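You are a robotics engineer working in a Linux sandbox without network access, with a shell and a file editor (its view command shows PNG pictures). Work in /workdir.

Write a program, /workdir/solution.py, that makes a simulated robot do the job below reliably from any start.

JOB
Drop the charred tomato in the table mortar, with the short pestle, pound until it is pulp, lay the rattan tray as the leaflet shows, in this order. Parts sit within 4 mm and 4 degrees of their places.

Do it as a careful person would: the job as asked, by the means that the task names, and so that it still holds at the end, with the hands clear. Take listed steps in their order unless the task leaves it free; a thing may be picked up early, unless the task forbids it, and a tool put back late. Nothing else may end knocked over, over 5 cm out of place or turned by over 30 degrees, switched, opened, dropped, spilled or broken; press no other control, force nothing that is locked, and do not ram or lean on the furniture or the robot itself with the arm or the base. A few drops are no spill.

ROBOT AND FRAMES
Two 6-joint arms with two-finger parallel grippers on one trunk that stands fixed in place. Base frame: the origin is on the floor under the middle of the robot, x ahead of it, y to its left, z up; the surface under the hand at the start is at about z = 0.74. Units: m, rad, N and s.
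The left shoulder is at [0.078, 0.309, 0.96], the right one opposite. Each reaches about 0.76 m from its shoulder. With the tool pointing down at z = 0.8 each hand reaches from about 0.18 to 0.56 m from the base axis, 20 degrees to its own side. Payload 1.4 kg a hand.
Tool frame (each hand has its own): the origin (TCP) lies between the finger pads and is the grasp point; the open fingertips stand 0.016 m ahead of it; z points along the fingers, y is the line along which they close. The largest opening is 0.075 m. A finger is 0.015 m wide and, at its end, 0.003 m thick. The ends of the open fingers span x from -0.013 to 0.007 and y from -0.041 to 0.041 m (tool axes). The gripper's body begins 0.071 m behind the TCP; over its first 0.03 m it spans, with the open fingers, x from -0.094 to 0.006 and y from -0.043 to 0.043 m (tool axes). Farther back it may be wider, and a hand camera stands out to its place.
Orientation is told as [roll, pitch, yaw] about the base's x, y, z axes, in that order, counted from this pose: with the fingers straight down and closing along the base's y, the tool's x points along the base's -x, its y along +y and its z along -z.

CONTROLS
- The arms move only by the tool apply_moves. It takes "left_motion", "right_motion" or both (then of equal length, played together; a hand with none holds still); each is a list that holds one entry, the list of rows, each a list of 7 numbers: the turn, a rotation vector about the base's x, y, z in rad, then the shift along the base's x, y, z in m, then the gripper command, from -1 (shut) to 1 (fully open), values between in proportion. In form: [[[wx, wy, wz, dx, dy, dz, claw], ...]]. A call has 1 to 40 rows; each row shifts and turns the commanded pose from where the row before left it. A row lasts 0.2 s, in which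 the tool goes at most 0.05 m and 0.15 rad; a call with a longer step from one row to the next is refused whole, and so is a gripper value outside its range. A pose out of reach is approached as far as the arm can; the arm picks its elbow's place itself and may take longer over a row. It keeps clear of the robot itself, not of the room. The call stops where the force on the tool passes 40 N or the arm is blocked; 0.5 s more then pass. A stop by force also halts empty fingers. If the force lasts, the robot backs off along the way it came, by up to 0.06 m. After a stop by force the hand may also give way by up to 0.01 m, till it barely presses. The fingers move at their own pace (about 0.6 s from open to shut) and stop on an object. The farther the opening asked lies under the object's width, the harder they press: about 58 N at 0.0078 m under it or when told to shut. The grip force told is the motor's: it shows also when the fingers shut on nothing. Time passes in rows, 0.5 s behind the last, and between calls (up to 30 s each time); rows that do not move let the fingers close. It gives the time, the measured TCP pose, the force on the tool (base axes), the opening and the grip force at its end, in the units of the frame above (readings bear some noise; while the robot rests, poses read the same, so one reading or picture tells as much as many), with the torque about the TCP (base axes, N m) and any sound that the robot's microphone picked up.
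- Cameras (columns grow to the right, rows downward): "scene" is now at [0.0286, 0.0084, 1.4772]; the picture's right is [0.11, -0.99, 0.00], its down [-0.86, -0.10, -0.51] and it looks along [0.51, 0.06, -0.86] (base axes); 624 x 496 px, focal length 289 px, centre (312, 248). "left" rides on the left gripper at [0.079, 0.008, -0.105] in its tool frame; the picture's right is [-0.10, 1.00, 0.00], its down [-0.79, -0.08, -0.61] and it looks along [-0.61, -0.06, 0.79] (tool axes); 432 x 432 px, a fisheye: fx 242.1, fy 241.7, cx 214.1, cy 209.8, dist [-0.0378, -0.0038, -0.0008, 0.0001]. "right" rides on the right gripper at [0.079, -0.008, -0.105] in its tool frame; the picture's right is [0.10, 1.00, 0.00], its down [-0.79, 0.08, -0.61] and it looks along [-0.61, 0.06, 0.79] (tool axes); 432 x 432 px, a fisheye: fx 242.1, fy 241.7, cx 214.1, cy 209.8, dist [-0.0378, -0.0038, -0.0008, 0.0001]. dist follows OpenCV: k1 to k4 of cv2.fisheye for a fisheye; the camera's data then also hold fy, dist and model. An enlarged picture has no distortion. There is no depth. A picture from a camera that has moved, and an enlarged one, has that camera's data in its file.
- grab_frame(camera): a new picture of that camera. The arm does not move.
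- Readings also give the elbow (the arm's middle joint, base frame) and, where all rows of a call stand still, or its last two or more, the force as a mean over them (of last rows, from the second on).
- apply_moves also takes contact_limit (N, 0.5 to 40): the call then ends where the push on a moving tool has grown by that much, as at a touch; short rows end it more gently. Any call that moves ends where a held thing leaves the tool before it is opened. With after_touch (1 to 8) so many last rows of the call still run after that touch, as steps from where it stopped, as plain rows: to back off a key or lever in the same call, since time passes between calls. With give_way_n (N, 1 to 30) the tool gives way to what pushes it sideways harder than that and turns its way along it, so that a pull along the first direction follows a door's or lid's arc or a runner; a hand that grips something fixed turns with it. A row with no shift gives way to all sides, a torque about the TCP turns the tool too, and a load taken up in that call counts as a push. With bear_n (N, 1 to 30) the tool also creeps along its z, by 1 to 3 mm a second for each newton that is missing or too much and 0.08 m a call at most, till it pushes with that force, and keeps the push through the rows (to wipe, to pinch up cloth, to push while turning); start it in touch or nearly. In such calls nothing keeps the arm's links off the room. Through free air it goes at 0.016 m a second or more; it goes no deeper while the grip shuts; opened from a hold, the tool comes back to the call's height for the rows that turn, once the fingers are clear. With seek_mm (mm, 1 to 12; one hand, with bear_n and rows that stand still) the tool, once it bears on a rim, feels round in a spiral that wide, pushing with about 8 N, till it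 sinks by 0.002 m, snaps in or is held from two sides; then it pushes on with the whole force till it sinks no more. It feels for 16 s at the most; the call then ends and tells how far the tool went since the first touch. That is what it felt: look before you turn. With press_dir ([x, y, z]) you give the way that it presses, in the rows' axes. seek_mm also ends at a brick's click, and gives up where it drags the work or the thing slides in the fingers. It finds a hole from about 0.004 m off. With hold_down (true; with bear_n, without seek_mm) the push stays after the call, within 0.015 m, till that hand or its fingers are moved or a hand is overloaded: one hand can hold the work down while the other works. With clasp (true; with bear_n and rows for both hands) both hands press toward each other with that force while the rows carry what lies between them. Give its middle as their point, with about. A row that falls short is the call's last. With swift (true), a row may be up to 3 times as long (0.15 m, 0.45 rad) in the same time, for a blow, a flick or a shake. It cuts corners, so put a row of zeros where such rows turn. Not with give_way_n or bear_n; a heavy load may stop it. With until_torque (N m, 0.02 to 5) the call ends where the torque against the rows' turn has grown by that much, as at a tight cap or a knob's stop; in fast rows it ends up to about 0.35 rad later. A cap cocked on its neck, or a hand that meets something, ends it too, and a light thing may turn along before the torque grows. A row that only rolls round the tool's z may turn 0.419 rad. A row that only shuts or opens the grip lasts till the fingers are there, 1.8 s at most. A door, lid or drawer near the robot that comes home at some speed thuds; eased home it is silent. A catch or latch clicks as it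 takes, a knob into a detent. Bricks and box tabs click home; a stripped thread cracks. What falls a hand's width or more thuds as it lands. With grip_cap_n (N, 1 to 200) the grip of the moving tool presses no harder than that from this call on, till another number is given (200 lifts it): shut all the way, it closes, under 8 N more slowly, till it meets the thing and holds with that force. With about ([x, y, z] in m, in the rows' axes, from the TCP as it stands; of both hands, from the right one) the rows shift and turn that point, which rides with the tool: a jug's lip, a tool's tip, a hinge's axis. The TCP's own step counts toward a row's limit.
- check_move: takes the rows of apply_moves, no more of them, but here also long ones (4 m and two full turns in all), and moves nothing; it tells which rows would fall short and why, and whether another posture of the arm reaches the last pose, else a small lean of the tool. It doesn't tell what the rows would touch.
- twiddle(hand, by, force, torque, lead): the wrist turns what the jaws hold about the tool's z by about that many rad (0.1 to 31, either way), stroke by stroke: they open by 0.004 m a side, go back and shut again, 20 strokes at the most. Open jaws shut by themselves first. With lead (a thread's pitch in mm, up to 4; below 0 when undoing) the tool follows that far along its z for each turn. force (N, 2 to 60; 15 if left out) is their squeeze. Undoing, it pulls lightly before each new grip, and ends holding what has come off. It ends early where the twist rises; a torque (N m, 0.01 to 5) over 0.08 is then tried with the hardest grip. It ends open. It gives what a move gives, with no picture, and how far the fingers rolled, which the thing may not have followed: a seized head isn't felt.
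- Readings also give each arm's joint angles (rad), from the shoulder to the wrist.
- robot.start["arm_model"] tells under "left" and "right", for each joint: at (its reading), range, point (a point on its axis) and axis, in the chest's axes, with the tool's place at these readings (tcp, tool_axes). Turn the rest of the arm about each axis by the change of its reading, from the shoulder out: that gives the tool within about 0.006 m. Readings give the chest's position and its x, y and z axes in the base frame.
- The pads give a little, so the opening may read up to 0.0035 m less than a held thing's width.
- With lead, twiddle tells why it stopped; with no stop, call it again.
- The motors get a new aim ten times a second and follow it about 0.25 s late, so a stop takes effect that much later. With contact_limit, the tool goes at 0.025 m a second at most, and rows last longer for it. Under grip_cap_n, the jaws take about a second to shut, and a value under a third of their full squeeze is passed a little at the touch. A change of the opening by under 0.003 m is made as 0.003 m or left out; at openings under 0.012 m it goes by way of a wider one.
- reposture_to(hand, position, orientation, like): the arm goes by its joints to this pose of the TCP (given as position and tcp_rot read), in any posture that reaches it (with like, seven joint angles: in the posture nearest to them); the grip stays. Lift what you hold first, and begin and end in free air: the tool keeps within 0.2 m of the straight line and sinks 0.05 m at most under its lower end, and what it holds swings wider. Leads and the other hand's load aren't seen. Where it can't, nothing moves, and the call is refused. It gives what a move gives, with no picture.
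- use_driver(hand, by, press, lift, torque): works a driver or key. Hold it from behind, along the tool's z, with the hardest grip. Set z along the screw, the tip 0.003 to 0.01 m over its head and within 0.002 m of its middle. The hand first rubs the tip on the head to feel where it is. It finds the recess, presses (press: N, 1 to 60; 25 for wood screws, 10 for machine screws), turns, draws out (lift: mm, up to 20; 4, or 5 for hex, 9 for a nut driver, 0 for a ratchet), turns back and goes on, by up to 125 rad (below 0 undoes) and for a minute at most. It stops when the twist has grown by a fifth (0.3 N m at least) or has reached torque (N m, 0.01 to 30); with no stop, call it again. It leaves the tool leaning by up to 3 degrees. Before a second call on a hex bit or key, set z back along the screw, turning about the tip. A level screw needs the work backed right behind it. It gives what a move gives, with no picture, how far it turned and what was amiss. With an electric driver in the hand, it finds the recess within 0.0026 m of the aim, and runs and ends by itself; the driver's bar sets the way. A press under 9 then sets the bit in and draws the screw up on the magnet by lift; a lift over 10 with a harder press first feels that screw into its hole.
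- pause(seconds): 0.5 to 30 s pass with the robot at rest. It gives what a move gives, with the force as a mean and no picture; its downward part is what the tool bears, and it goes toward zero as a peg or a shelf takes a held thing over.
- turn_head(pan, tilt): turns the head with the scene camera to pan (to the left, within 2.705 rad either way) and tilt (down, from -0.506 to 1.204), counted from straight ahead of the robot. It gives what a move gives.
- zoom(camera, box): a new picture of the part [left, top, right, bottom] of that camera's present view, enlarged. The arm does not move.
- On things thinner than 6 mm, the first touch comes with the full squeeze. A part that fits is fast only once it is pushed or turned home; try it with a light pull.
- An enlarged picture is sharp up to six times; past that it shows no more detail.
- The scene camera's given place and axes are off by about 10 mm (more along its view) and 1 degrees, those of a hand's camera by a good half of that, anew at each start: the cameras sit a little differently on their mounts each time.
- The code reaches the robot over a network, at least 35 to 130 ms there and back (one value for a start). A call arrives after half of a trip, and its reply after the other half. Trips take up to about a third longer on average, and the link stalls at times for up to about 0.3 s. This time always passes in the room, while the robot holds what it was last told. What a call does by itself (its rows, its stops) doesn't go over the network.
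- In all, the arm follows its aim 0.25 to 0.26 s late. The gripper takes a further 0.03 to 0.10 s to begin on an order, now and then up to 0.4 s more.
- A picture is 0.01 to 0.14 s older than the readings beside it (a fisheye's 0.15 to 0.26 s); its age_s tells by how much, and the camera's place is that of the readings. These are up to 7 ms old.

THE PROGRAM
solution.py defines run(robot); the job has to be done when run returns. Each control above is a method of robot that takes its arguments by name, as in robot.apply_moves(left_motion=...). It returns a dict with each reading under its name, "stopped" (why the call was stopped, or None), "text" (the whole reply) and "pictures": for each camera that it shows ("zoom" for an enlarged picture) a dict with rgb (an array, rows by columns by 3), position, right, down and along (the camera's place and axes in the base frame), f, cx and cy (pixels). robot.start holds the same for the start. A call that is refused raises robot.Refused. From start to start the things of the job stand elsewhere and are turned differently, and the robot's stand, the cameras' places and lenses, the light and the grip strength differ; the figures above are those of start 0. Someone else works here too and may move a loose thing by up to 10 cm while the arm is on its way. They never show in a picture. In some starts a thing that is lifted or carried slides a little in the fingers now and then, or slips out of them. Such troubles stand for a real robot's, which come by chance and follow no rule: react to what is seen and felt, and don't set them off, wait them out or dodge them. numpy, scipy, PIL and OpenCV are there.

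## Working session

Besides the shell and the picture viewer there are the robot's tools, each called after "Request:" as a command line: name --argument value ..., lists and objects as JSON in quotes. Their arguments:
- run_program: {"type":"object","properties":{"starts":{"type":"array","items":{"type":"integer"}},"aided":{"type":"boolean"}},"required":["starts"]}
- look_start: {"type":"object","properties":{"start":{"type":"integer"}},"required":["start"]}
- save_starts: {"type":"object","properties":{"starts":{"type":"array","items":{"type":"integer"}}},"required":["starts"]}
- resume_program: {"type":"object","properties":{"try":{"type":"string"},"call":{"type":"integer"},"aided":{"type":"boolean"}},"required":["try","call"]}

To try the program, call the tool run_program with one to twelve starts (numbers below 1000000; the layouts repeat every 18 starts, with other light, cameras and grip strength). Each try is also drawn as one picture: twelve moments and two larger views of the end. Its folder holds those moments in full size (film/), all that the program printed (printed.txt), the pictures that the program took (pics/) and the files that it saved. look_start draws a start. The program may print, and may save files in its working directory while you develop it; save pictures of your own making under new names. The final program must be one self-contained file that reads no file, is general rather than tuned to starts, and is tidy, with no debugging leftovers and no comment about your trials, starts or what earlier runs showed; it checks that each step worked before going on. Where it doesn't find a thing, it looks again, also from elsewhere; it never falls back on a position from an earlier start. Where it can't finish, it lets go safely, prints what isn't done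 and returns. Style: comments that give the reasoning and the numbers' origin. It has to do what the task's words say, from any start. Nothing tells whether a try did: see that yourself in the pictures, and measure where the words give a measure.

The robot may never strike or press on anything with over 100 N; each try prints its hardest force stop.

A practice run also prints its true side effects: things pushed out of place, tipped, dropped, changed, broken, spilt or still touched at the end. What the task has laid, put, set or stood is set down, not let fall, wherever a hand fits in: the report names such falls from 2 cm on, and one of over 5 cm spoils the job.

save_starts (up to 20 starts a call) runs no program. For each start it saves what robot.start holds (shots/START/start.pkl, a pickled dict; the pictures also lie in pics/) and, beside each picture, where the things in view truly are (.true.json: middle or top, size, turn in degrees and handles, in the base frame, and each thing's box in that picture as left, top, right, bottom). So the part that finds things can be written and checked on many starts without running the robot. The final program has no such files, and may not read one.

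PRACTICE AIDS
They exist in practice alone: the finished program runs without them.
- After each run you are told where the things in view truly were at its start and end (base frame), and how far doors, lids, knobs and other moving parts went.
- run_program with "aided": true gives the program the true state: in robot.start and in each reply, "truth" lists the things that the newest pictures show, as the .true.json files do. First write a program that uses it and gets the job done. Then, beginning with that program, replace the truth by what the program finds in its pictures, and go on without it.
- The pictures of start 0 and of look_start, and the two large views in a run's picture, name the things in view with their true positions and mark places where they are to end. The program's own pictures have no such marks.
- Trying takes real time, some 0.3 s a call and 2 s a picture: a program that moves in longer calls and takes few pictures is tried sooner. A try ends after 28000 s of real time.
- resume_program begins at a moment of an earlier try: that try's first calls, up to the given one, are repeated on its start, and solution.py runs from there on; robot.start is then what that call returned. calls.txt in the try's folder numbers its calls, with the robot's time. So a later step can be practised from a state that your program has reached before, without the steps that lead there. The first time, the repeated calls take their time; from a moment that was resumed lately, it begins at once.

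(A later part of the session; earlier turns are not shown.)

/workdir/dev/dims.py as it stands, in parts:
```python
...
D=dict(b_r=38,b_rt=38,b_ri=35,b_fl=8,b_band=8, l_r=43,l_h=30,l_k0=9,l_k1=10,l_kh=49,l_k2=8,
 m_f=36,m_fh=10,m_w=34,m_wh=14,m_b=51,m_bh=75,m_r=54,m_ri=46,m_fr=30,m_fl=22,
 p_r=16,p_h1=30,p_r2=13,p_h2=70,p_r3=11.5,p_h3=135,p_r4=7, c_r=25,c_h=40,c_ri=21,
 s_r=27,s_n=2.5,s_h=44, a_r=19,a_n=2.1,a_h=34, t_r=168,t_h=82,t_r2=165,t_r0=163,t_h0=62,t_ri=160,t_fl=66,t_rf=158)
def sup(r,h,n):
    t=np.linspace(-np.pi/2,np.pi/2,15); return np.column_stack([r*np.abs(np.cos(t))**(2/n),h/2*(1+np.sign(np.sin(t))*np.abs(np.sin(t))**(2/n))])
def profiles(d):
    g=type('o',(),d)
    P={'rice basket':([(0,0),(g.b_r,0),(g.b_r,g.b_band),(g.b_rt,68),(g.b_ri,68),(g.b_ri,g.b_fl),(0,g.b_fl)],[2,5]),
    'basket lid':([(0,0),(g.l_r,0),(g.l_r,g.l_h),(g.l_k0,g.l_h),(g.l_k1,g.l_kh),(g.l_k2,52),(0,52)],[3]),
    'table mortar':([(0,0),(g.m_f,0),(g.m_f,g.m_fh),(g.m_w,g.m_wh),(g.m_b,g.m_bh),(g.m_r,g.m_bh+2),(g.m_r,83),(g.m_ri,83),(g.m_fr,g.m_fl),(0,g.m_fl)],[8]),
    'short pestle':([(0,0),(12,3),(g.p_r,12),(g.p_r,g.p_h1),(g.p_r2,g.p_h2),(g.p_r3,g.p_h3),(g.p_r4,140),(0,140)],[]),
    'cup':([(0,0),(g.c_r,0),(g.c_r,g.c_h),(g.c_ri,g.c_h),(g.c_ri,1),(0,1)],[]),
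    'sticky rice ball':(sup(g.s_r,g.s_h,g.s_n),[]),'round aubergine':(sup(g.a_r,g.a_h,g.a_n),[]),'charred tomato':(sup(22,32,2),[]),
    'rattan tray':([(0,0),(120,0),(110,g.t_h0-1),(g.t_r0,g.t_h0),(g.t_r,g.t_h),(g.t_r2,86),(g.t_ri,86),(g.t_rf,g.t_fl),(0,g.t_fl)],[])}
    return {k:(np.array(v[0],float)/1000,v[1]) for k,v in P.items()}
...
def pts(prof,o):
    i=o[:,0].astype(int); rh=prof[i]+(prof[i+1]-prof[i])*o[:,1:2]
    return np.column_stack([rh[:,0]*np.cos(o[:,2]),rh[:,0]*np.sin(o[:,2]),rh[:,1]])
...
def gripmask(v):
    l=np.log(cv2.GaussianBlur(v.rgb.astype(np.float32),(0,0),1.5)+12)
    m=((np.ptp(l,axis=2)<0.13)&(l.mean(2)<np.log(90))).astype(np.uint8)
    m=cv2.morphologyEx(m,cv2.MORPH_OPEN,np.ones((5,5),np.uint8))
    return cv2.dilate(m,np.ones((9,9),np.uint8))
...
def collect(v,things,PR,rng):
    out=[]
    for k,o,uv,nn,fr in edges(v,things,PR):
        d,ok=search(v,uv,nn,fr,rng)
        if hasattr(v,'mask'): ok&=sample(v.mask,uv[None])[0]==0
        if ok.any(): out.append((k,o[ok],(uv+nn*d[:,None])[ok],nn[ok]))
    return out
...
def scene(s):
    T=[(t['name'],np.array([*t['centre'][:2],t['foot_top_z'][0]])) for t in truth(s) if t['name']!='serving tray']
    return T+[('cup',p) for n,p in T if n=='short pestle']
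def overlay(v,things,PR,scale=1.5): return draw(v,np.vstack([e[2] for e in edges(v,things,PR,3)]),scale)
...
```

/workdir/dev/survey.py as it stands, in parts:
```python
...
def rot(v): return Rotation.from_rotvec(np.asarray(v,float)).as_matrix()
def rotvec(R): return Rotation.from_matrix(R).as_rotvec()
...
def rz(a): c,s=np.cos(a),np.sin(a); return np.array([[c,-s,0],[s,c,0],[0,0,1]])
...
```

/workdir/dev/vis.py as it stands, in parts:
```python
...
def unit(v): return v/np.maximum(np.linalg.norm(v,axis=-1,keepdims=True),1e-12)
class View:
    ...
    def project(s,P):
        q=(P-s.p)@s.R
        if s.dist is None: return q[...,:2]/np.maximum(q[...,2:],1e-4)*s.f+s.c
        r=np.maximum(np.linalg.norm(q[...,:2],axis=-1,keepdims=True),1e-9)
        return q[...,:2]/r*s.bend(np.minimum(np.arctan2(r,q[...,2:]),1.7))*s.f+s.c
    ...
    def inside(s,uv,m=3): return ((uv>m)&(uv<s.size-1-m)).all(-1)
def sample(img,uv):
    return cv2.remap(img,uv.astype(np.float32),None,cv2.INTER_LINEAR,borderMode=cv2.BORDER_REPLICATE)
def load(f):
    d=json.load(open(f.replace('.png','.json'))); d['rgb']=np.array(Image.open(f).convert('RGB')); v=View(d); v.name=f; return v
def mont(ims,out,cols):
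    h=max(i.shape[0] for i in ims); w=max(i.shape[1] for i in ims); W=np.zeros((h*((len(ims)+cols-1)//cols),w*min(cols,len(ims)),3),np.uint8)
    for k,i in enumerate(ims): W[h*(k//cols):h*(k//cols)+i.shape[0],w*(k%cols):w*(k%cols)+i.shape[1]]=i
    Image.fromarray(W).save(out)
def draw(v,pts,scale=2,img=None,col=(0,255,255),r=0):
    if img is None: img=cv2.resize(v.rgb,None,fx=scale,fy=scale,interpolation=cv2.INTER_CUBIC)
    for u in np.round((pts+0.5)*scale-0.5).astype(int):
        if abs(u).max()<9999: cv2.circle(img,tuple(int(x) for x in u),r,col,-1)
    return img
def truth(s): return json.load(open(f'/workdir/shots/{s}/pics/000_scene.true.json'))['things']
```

View /workdir/dev/a.png

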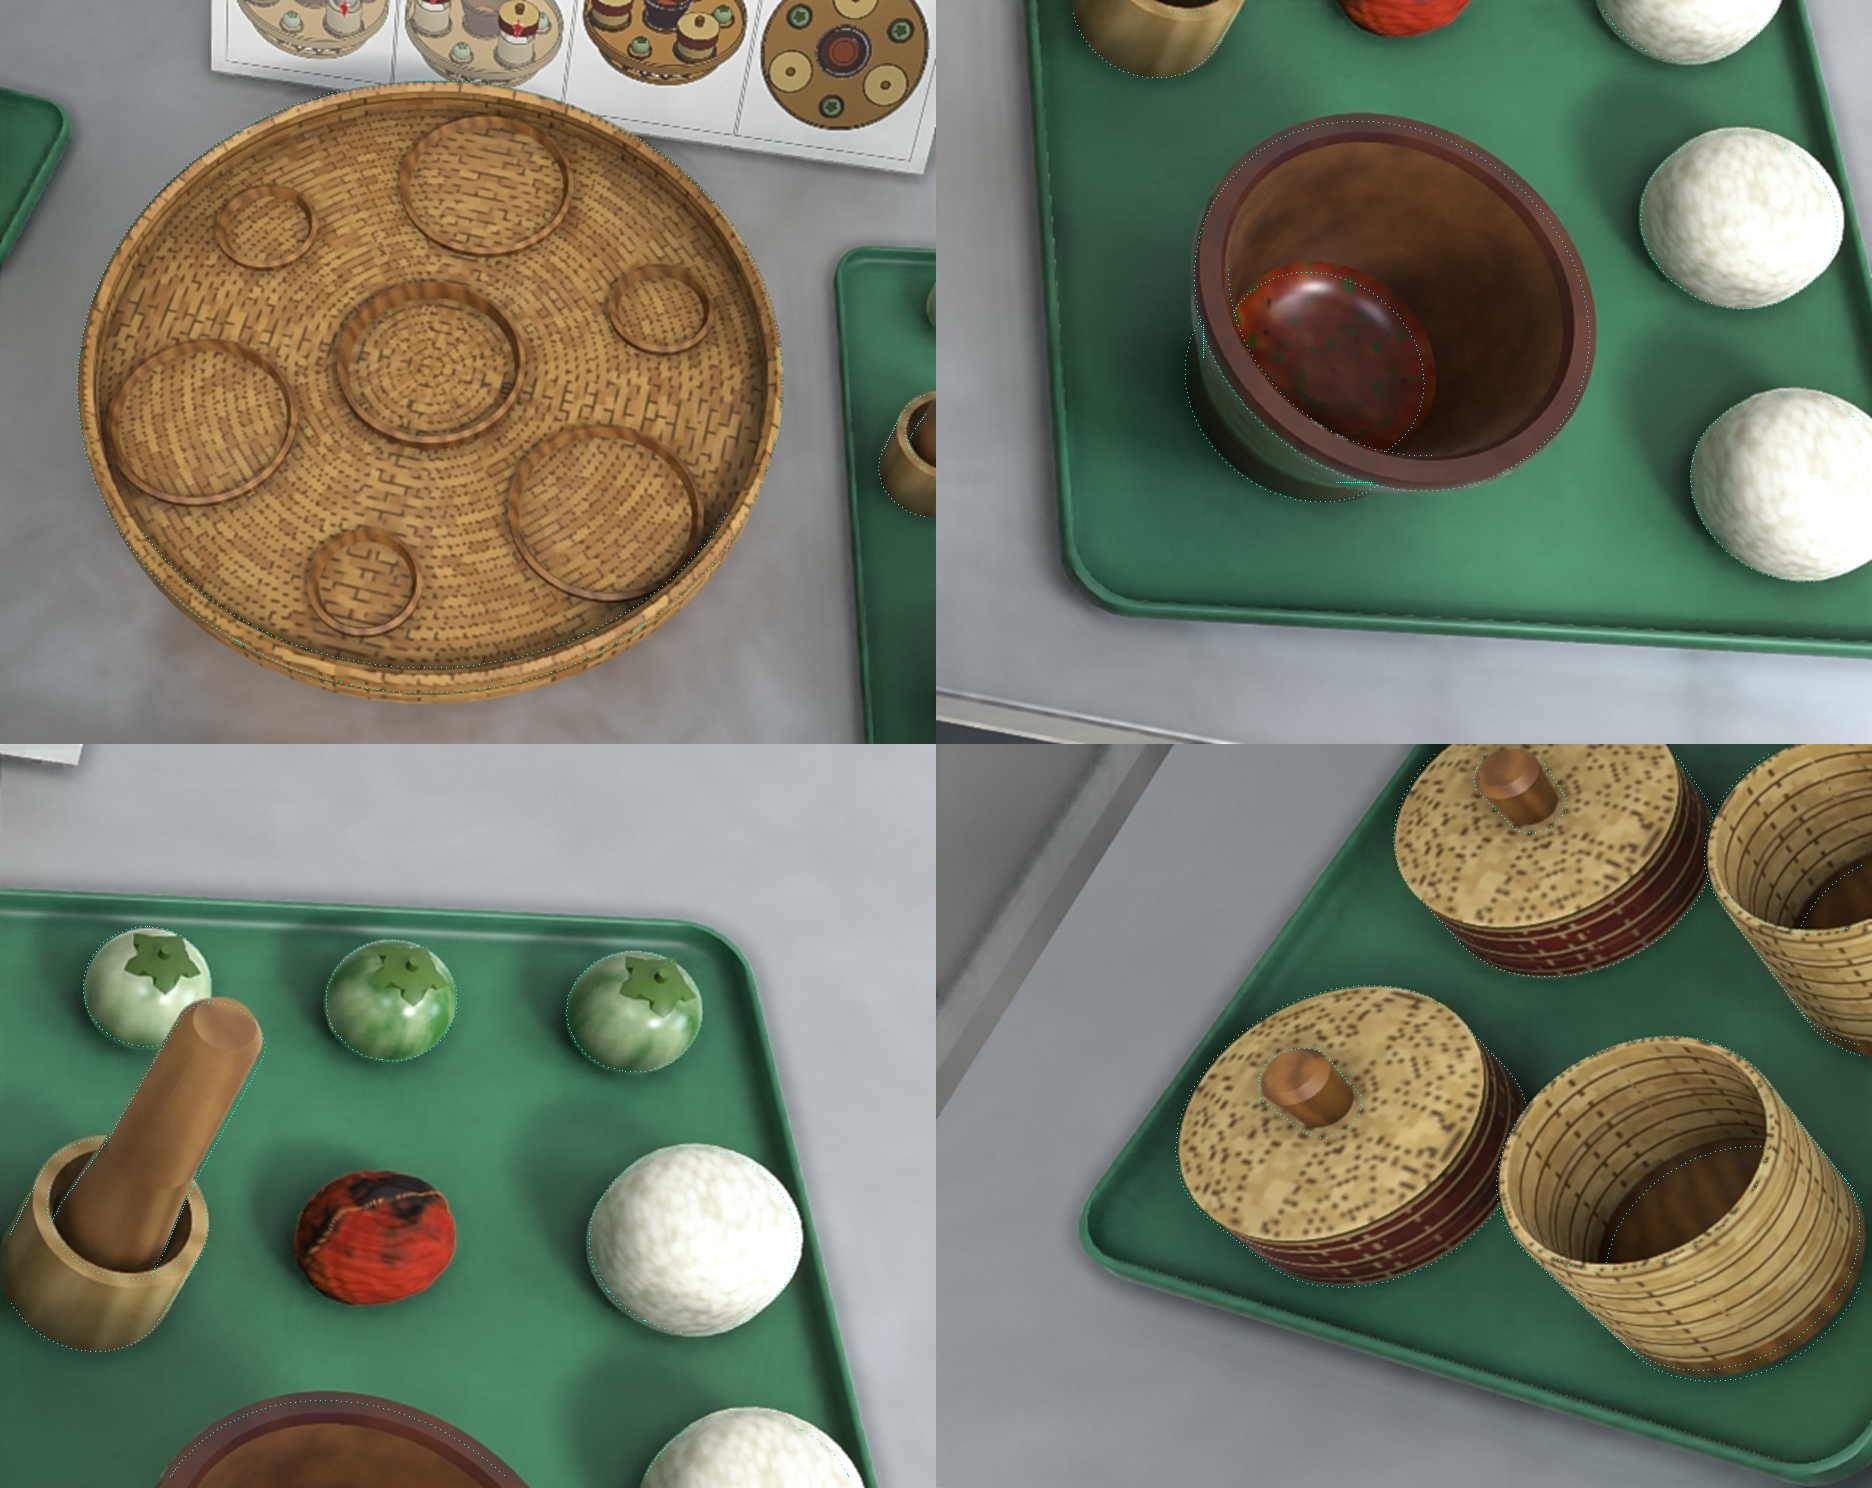

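```bash
cd /workdir/dev; python3 - <<'EOF'
s=open('dims.py').read()
s=s.replace("[(0,0),(g.l_r,0),(g.l_r,g.l_h),(g.l_k0,g.l_h),(g.l_k1,g.l_kh),(g.l_k2,52),(0,52)],[3]","[(0,0),(g.l_r0,0),(g.l_r0,g.l_b),(g.l_r,g.l_h),(g.l_k0,g.l_h2),(g.l_k1,g.l_kh),(g.l_k2,52),(0,52)],[2,4]")
s=s.replace("def sup(","D.update(l_r0=42.5,l_b=28,l_h=32,l_h2=33,l_k0=8,l_k1=9,m_r=55.5,b_fl=10,b_r=37.5,t_r0=165,t_h0=56,m_fl=26,m_fr=32,m_ri=47,c_h=42)\nif os.path.exists('D.pkl'): D.update(pickle.load(open('D.pkl','rb')))\ndef sup(",1)
open('dims.py','w').write(s)
EOF
cat > ba.py <<'EOF'
from dims import *
poses=pickle.load(open('poses.pkl','rb')); keys=list(D); D0=dict(D)
groups=[]; SC={}
for s in (0,3,14):
    SC[s]=scene(s); S=[]
    for f,x in poses.items():
        if f'start{s}/' in f:
            v=load(f); v.p,v.R=x[:2]
            if len(x)==2: S.append(v)
            elif x[2][0]>260: v.mask=gripmask(v); groups.append((s,[v]))
    groups.append((s,S[:3]+S[4:]))
T0={s:[p.copy() for n,p in SC[s]] for s in SC}
nd=len(keys); off={s:nd+2*17*i for i,s in enumerate(SC)}; oc=nd+2*17*3; of=oc+6*len(groups); N=of+3; FS=np.zeros(3)
for rng in (6,5,4,3,3,2.5,2.5):
    PR=profiles(D); dPR=[profiles({**D,k:D[k]+0.01}) for k in keys]
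    H=np.zeros((N,N)); b=np.zeros(N); st={}
    for gi,(s,vs) in enumerate(groups):
        for v in vs:
            for k,o,u,n in collect(v,SC[s],PR,rng if v.size[0]==624 else max(rng*0.7,2)):
                name,p=SC[s][k]; P=pts(PR[name][0],o)+p; uv=v.project(P); e=((uv-u)*n).sum(1)
                G=np.column_stack([((v.project(P+1e-6*a)-uv)*n).sum(1)/1e-6 for a in np.eye(3)])
                cols=list(range(nd))+[off[s]+2*k,off[s]+2*k+1]+list(range(oc+6*gi,oc+6*gi+6))+[of+(0 if v.size[0]==624 else 1 if v.dist else 2)]
                J=np.column_stack([((pts(d[name][0],o)+p-P)*G).sum(1)/0.01 for d in dPR]+[G[:,:2],-G,-np.cross(P-v.p,G),((uv-v.c)*n).sum(1)])
                w=1/(1+(e/(rng/4))**2)**2*0.3
                H[np.ix_(cols,cols)]+=J.T@(J*w[:,None]); b[cols]-=J.T@(w*e); st.setdefault(name,[]).extend(abs(e))
    for i,k in enumerate(keys): w=1/(0.5 if k.endswith('_n') else 2)**2; H[i,i]+=w; b[i]-=w*(D[k]-D0[k])
    for s in SC:
        for k,(n,p) in enumerate(SC[s]):
            for a in range(2): i=off[s]+2*k+a; w=1/0.0003**2; H[i,i]+=w; b[i]-=w*(p[a]-T0[s][k][a])
    H[np.arange(oc,of),np.arange(oc,of)]+=100; H[np.arange(of,N),np.arange(of,N)]+=1e4
    x=np.linalg.solve(H,b); FS+=x[of:]
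    for i,k in enumerate(keys): D[k]+=x[i]
    for s in SC:
        for k,(n,p) in enumerate(SC[s]): p[:2]+=x[off[s]+2*k:off[s]+2*k+2]
    for gi,(s,vs) in enumerate(groups):
        for v in vs: v.p=v.p+x[oc+6*gi:oc+6*gi+3]; v.R=rot(x[oc+6*gi+3:oc+6*gi+6])@v.R; v.f=v.f*(1+x[of+(0 if v.size[0]==624 else 1 if v.dist else 2)])
print({k:round(float(np.median(v)),2) for k,v in st.items()},FS)
print({k:round(float(v),2) for k,v in D.items()})
for s in SC: print(np.round(np.array([p-q for (n,p),q in zip(SC[s],T0[s])])[:,:2].T*1000,1))
pickle.dump(D,open('D.pkl','wb')); pickle.dump(SC,open('SC.pkl','wb'))
np.set_printoptions(precision=1)
for s,vs in groups:
    v=vs[0]
    if s==3 or len(vs)>1: print(s,v.name[-13:-4],(v.p-v.p0)*1000,np.degrees(rotvec(v.R@v.R0.T)))
pickle.dump({v.name:(v.p,v.R) for s,vs in groups for v in vs},open('poses2.pkl','wb'))
PR=profiles(D); G=[vs[0] for s,vs in groups if s==3]
mont([overlay(v,SC[3],PR,2) for v in G if v.name[-13:-4] in('/016_zoom','/089_zoom')],'a.png',2)
EOF
time python3 ba.py
```

```text
{'rattan tray': 0.28, 'rice basket': 0.35, 'basket lid': 0.22, 'table mortar': 0.21, 'round aubergine': 0.36, 'sticky rice ball': 0.14, 'cup': 0.23, 'short pestle': 0.23} [ 0.0015  0.0007 -0.0003]
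{'b_r': 37.8, 'b_rt': 37.59, 'b_ri': 34.63, 'b_fl': 12.82, 'b_band': 1.35, 'l_r': 42.93, 'l_h': 28.21, 'l_k0': 7.9, 'l_k1': 9.44, 'l_kh': 48.15, 'l_k2': 6.29, 'm_f': 36.72, 'm_fh': 10.23, 'm_w': 34.12, 'm_wh': 13.99, 'm_b': 52.35, 'm_bh': 74.88, 'm_r': 55.19, 'm_ri': 48.52, 'm_fr': 30.98, 'm_fl': 26.38, 'p_r': 16.21, 'p_h1': 30.43, 'p_r2': 12.69, 'p_h2': 71.0, 'p_r3': 11.01, 'p_h3': 135.31, 'p_r4': 8.28, 'c_r': 25.51, 'c_h': 40.17, 'c_ri': 20.02, 's_r': 27.09, 's_n': 3.09, 's_h': 44.07, 'a_r': 18.89, 'a_n': 2.25, 'a_h': 33.8, 't_r': 167.88, 't_h': 82.82, 't_r2': 164.29, 't_r0': 167.76, 't_h0': 59.98, 't_ri': 161.79, 't_fl': 66.0, 't_rf': 158.0, 'l_r0': 42.67, 'l_b': 27.95, 'l_h2': 32.22}
[[ 0.   0.3 -0.2  0.4  0.1 -0.  -0.1 -0.1  0.1 -0.  -0.1  0.1  0.1 -0.1 -0.2 -0.1 -0.2]
 [ 0.   0.1 -0.2 -0.2  0.1  0.1  0.3  0.  -0.3  0.1 -0.3  0.1  0.1  0.2  0.1  0.1 -0.2]]
[[ 0.   0.2  0.1 -0.4  0.2  0.   0.5 -0.  -0.4  0.3 -0.1  0.1  0.  -0.3  0.  -0.1  0.1]
 [ 0.  -0.3  0.2 -0.4  0.1 -0.1 -0.2 -0.1  0.  -0.   0.5  0.2 -0.1 -0.1  0.1 -0.1  0.2]]
[[ 0.  -0.2  0.2 -0.3 -0.2  0.3 -0.1 -0.1 -0.4  0.1  0.5 -0.1  0.2 -0.1  0.  -0.   0.2]
 [ 0.   0.   0.1 -0.5  0.2  0.   0.1 -0.1  0.  -0.2 -0.1 -0.1 -0.1  0.3  0.3 -0.2  0.1]]
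0 /003_zoom [ 3.1 -2.9  4.2] [-0.3 -0.7 -0.2]
3 /015_left [-23.8  10.7   0.7] [ 4.6 -3.3 -3.2]
3 /016_zoom [-23.6  11.   -0.3] [ 4.5 -3.3 -3.3]
3 /020_left [-21.5  -2.8   4.8] [ 4.3 -1.9 -3.5]
3 /024_left [-9.  15.2 12.7] [ 3.4 -4.5 -3.1]
3 /027_left [-23.    9.8   4. ] [ 5.  -3.  -2.1]
3 /030_left [-22.9   9.4  -1. ] [ 4.2 -3.5 -3.1]
3 /036_left [-27.4  -9.2   0.3] [ 3.9 -3.1 -2.8]
3 /039_left [-15.1   5.    0.7] [ 1.  -6.3 -2.9]
3 /049_left [-23.6  -1.8  -0.6] [ 0.  -6.3 -3.4]
3 /056_left [-11.6  -0.2  -0.4] [-1.8 -6.4 -3. ]
3 /058_left [-13.3   3.7   0.5] [ 0.2 -6.5 -3.1]
3 088_right [ 6.8 -4.4  4.7] [-2.6 -0.8  1.8]
3 /089_zoom [ 4.6 -5.2  2.5] [-2.5 -1.3  1.8]
3 093_right [7.  6.8 9.7] [-2.  -1.9  1.8]
3 097_right [-8.2 -2.8 -2.3] [-2.6 -0.5  2.1]
3 100_right [ 1.5 -6.3  4.1] [-2.5 -1.2  0.5]
3 103_right [ 3.1 -3.2  3.5] [-2.6 -0.5  2.1]
3 109_right [9.5 2.7 7.7] [-1.3 -0.6  1.5]
3 125_right [-2.7 -0.3 -4. ] [-2.8 -2.5  1.2]
3 /003_zoom [ -3.6 -11.4  -1. ] [-0.2 -0.  -0.8]
14 /003_zoom [-9.4 -5.5 23.1] [ 0.3 -0.1 -0.2]
real	1m13.197s
user	0m59.020s
sys	0m0.618s
```

View /workdir/dev/a.png

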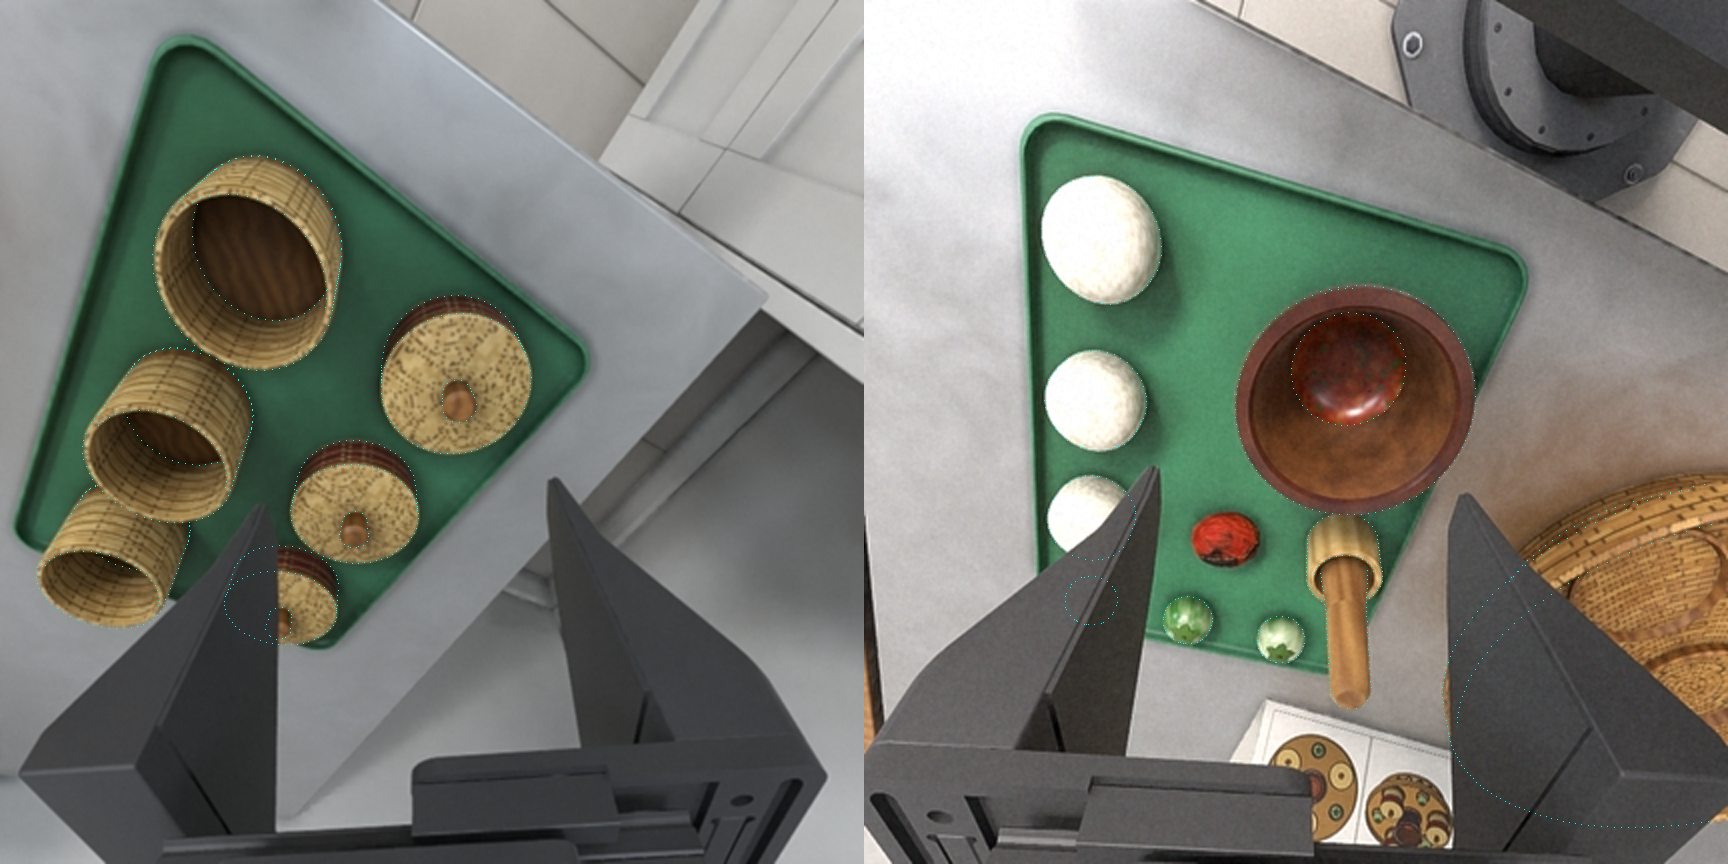

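```bash
cd /workdir/dev; cat > ring.py <<'EOF'
from dims import *
from scipy.optimize import minimize
poses=pickle.load(open('poses2.pkl','rb')); SC=pickle.load(open('SC.pkl','rb'))
V={}
for f,x in poses.items():
    v=load(f); v.p,v.R=x
    if v.size[0]==624: v.f=v.f*1.0015
    V.setdefault(int(f.split('start')[1].split('/')[0]),[]).append(v)
def ortho(v,c,z,yaw,res=0.0004,r=0.172):
    g=np.arange(-r,r+1e-9,res); Y,X=np.meshgrid(-g,-g); P=np.stack([X,Y,0*X],-1)@rz(yaw).T+[c[0],c[1],z]
    uv=v.project(P); return sample(v.rgb,uv)*v.inside(uv)[...,None].astype(np.uint8),X,Y
for s in V:
    c=[p for n,p in SC[s] if n=='rattan tray'][0]; yaw=np.radians([t['yaw'] for t in truth(s) if t['name']=='rattan tray'][0]+90)
    sv=[v for v in V[s] if '003_zoom' in v.name][0]
    hp=lambda im:(lambda g:cv2.GaussianBlur(g,(0,0),1.5)-cv2.GaussianBlur(g,(0,0),6))(np.log(im.mean(2).astype(np.float32)+12))
    for hv in [v for v in V[s] if v.name[-13:-4].strip('/')[:3] in('044','049','052','053','056','058','059','121','122','125','126','129')]:
        sc=[]
        for z in np.arange(0.800,0.816,0.0005):
            a,X,Y=ortho(sv,c,z,yaw,.0006); b,_,_=ortho(hv,c,z,yaw,.0006); m=(np.hypot(X,Y)<.15)&cv2.erode((b[...,0]>b[...,2]*1.3).astype(np.uint8),np.ones((25,25))).astype(bool)
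            sc.append((round(np.corrcoef(hp(a)[m],hp(b)[m])[0,1],2),round(z,4)))
        print(s,*max(sc),end=' | ')
    print()
ims=[]
for s,nm in((3,'003_zoom'),(14,'049_left')):
    c=[p for n,p in SC[s] if n=='rattan tray'][0]; yaw=np.radians([t['yaw'] for t in truth(s) if t['name']=='rattan tray'][0]+90)
    a,X,Y=ortho([v for v in V[s] if nm in v.name][0],c,0.806,yaw)
    for k in range(-16,17,2): a[430+k*25,::4]=(0,255,255) if k else (255,0,0); a[::4,430+k*25]=(0,255,255) if k else (255,0,0)
    ims.append(a)
mont(ims,'a.png',2)
EOF
python3 ring.py
```

```text
0 0.61 0.8085 | 0 0.65 0.8095 | 0 0.59 0.81 | 0 0.47 0.8085 | 0 0.67 0.809 | 0 0.65 0.8095 | 
3 0.75 0.8095 | 3 0.69 0.809 | 3 0.48 0.81 | 3 0.69 0.8095 | 
14 0.6 0.8085 | 14 0.73 0.8095 | 14 0.7 0.8095 | 14 0.5 0.809 | 
```

View /workdir/dev/a.png

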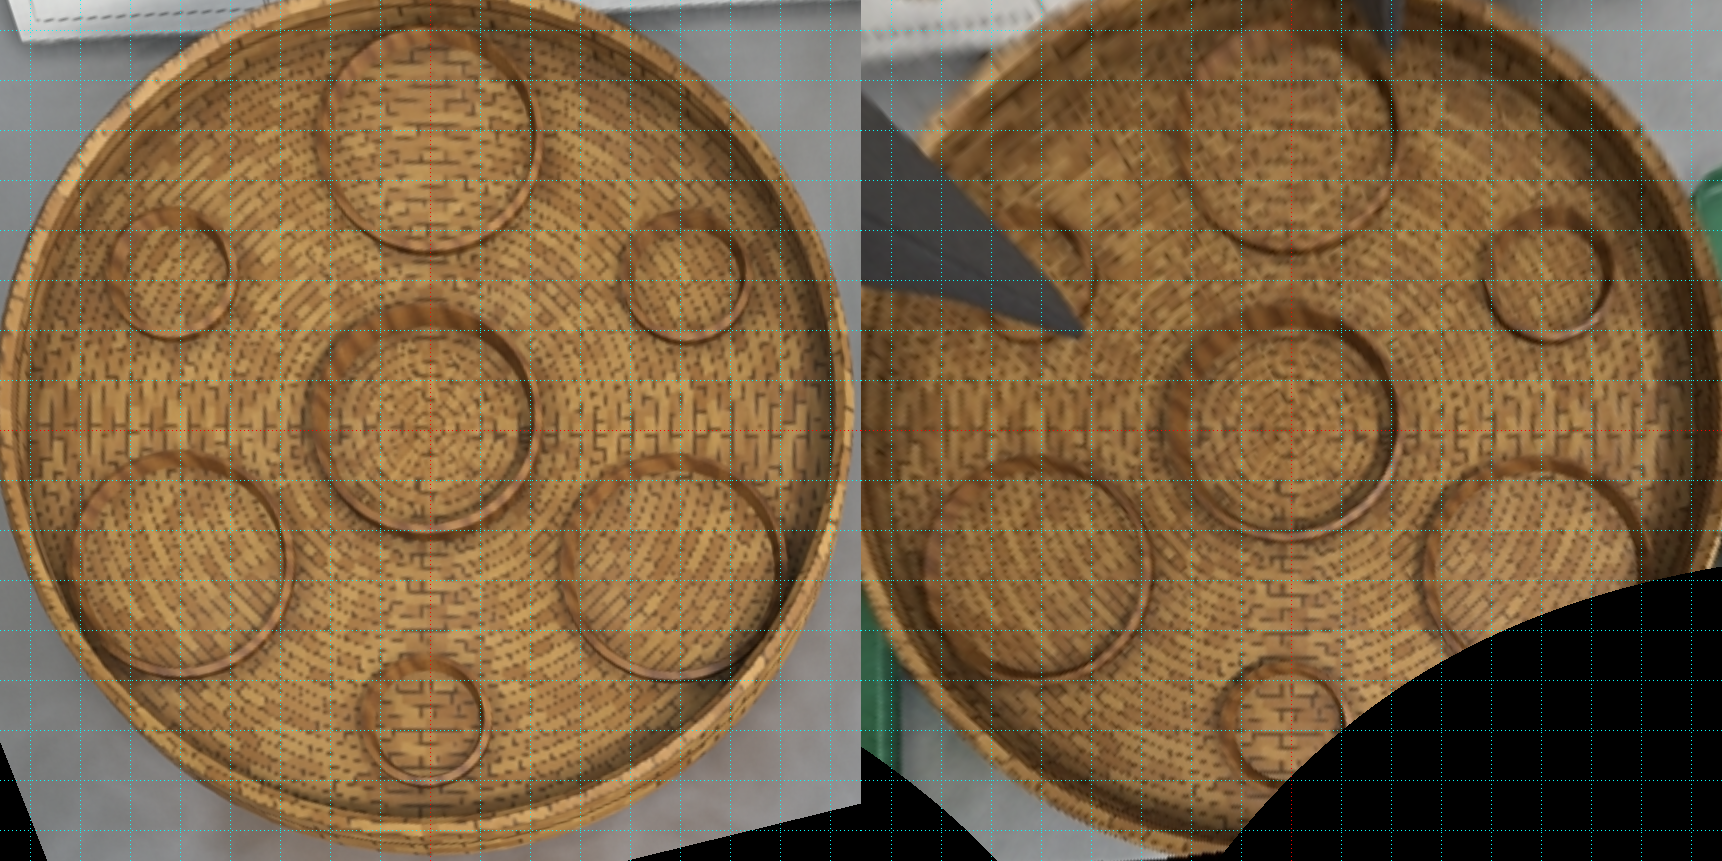

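```bash
cd /workdir/dev; cat > ring2.py <<'EOF'
exec(open('ring.py').read().split("for s in V:")[0])
def red(v):
    l=np.log(cv2.GaussianBlur(v.rgb.astype(np.float32),(0,0),0.8)+6); return (l[...,0]-l[...,1]).astype(np.float32)
dat=[]
for s in V:
    c=[p for n,p in SC[s] if n=='rattan tray'][0]; yaw=np.radians([t['yaw'] for t in truth(s) if t['name']=='rattan tray'][0]+90)
    for v in V[s]:
        if v.name[-12:-9] in('011','012','013','049','052','053','056'):
            r=red(v); dat.append((s,c,yaw,v,np.dstack(np.gradient(r)[::-1])))
def rings(x):
    return [(0,0,x[2],x[3],x[4])]+[(x[0],a,x[5],x[6],x[7]) for a in(0,120,240)]+[(x[1],a,x[8],x[9],x[10]) for a in(60,180,300)]
def score(x,show=False):
    t=0; ims=[]
    for s,c,yaw,v,G in dat:
        U=[]
        for R,a,ri,ro,h in rings(x):
            a=np.radians(a+x[12+[0,3,14].index(s)]*0.5)+yaw; m=np.array([c[0]+R/1000*np.cos(a),c[1]+R/1000*np.sin(a),x[11]/1000]); al=np.arange(60)*np.pi/30
            n=np.column_stack([np.cos(al),np.sin(al),0*al]); tt=np.column_stack([-np.sin(al),np.cos(al),0*al])
            for r,sg in((ri,-1),(ro,1)):
                P=m+n*r/1000; P[:,2]+=h/1000*(((v.p-P)*n).sum(1)*sg<0); u=v.project(P); T=unit(v.project(P+1e-5*tt)-u); N=np.column_stack([-T[:,1],T[:,0]]); N*=np.sign((N*(v.project(P+1e-5*n*sg)-u)).sum(1))[:,None]
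                t+=(np.clip(-(sample(G,u[None])[0]*N).sum(1),-.05,.05)*v.inside(u)).sum(); U.append(u)
        if show and s==3 and v.name[-12:-9] in('011',): ims+=[draw(v,np.vstack(U),1.5),cv2.resize(np.clip((red(v)-.2)*600,0,255).astype(np.uint8),None,fx=1.5,fy=1.5)[...,None]]
    if show: mont(ims,'a.png',2)
    return -t
x=np.array([114.5,119,41,44.5,8,41.5,44.5,5,22,25,5,809.2,0,0,0])
for it in range(4):
  for i in range(len(x)):
    d=np.arange(-1.5,1.51,0.1) if it<2 else np.arange(-.4,.41,.1); x[i]+=d[np.argmin([score(x+e*np.eye(len(x))[i]) for e in d])]
  print(x,score(x))
score(x,True)
EOF
time python3 ring2.py
```

```text
[113.  117.5  40.1  45.8   6.5  40.   45.5   3.5  20.6  26.4   3.5 808.4   0.7  -0.8  -0.2] -203.17390532278566
[113.2 118.   40.4  45.5   5.1  40.1  45.1   2.8  21.1  26.1   2.8 808.2   0.7  -0.8  -0.3] -231.03744156428485
[113.  118.1  40.5  45.6   5.3  40.1  45.1   3.   21.2  26.2   2.8 808.2   0.7  -0.8  -0.2] -232.06355245724683
[113.  118.1  40.5  45.6   5.3  40.1  45.1   3.   21.2  26.2   2.8 808.2   0.7  -0.8  -0.2] -232.06355245724683
real	0m39.392s
user	0m38.790s
sys	0m0.510s
```

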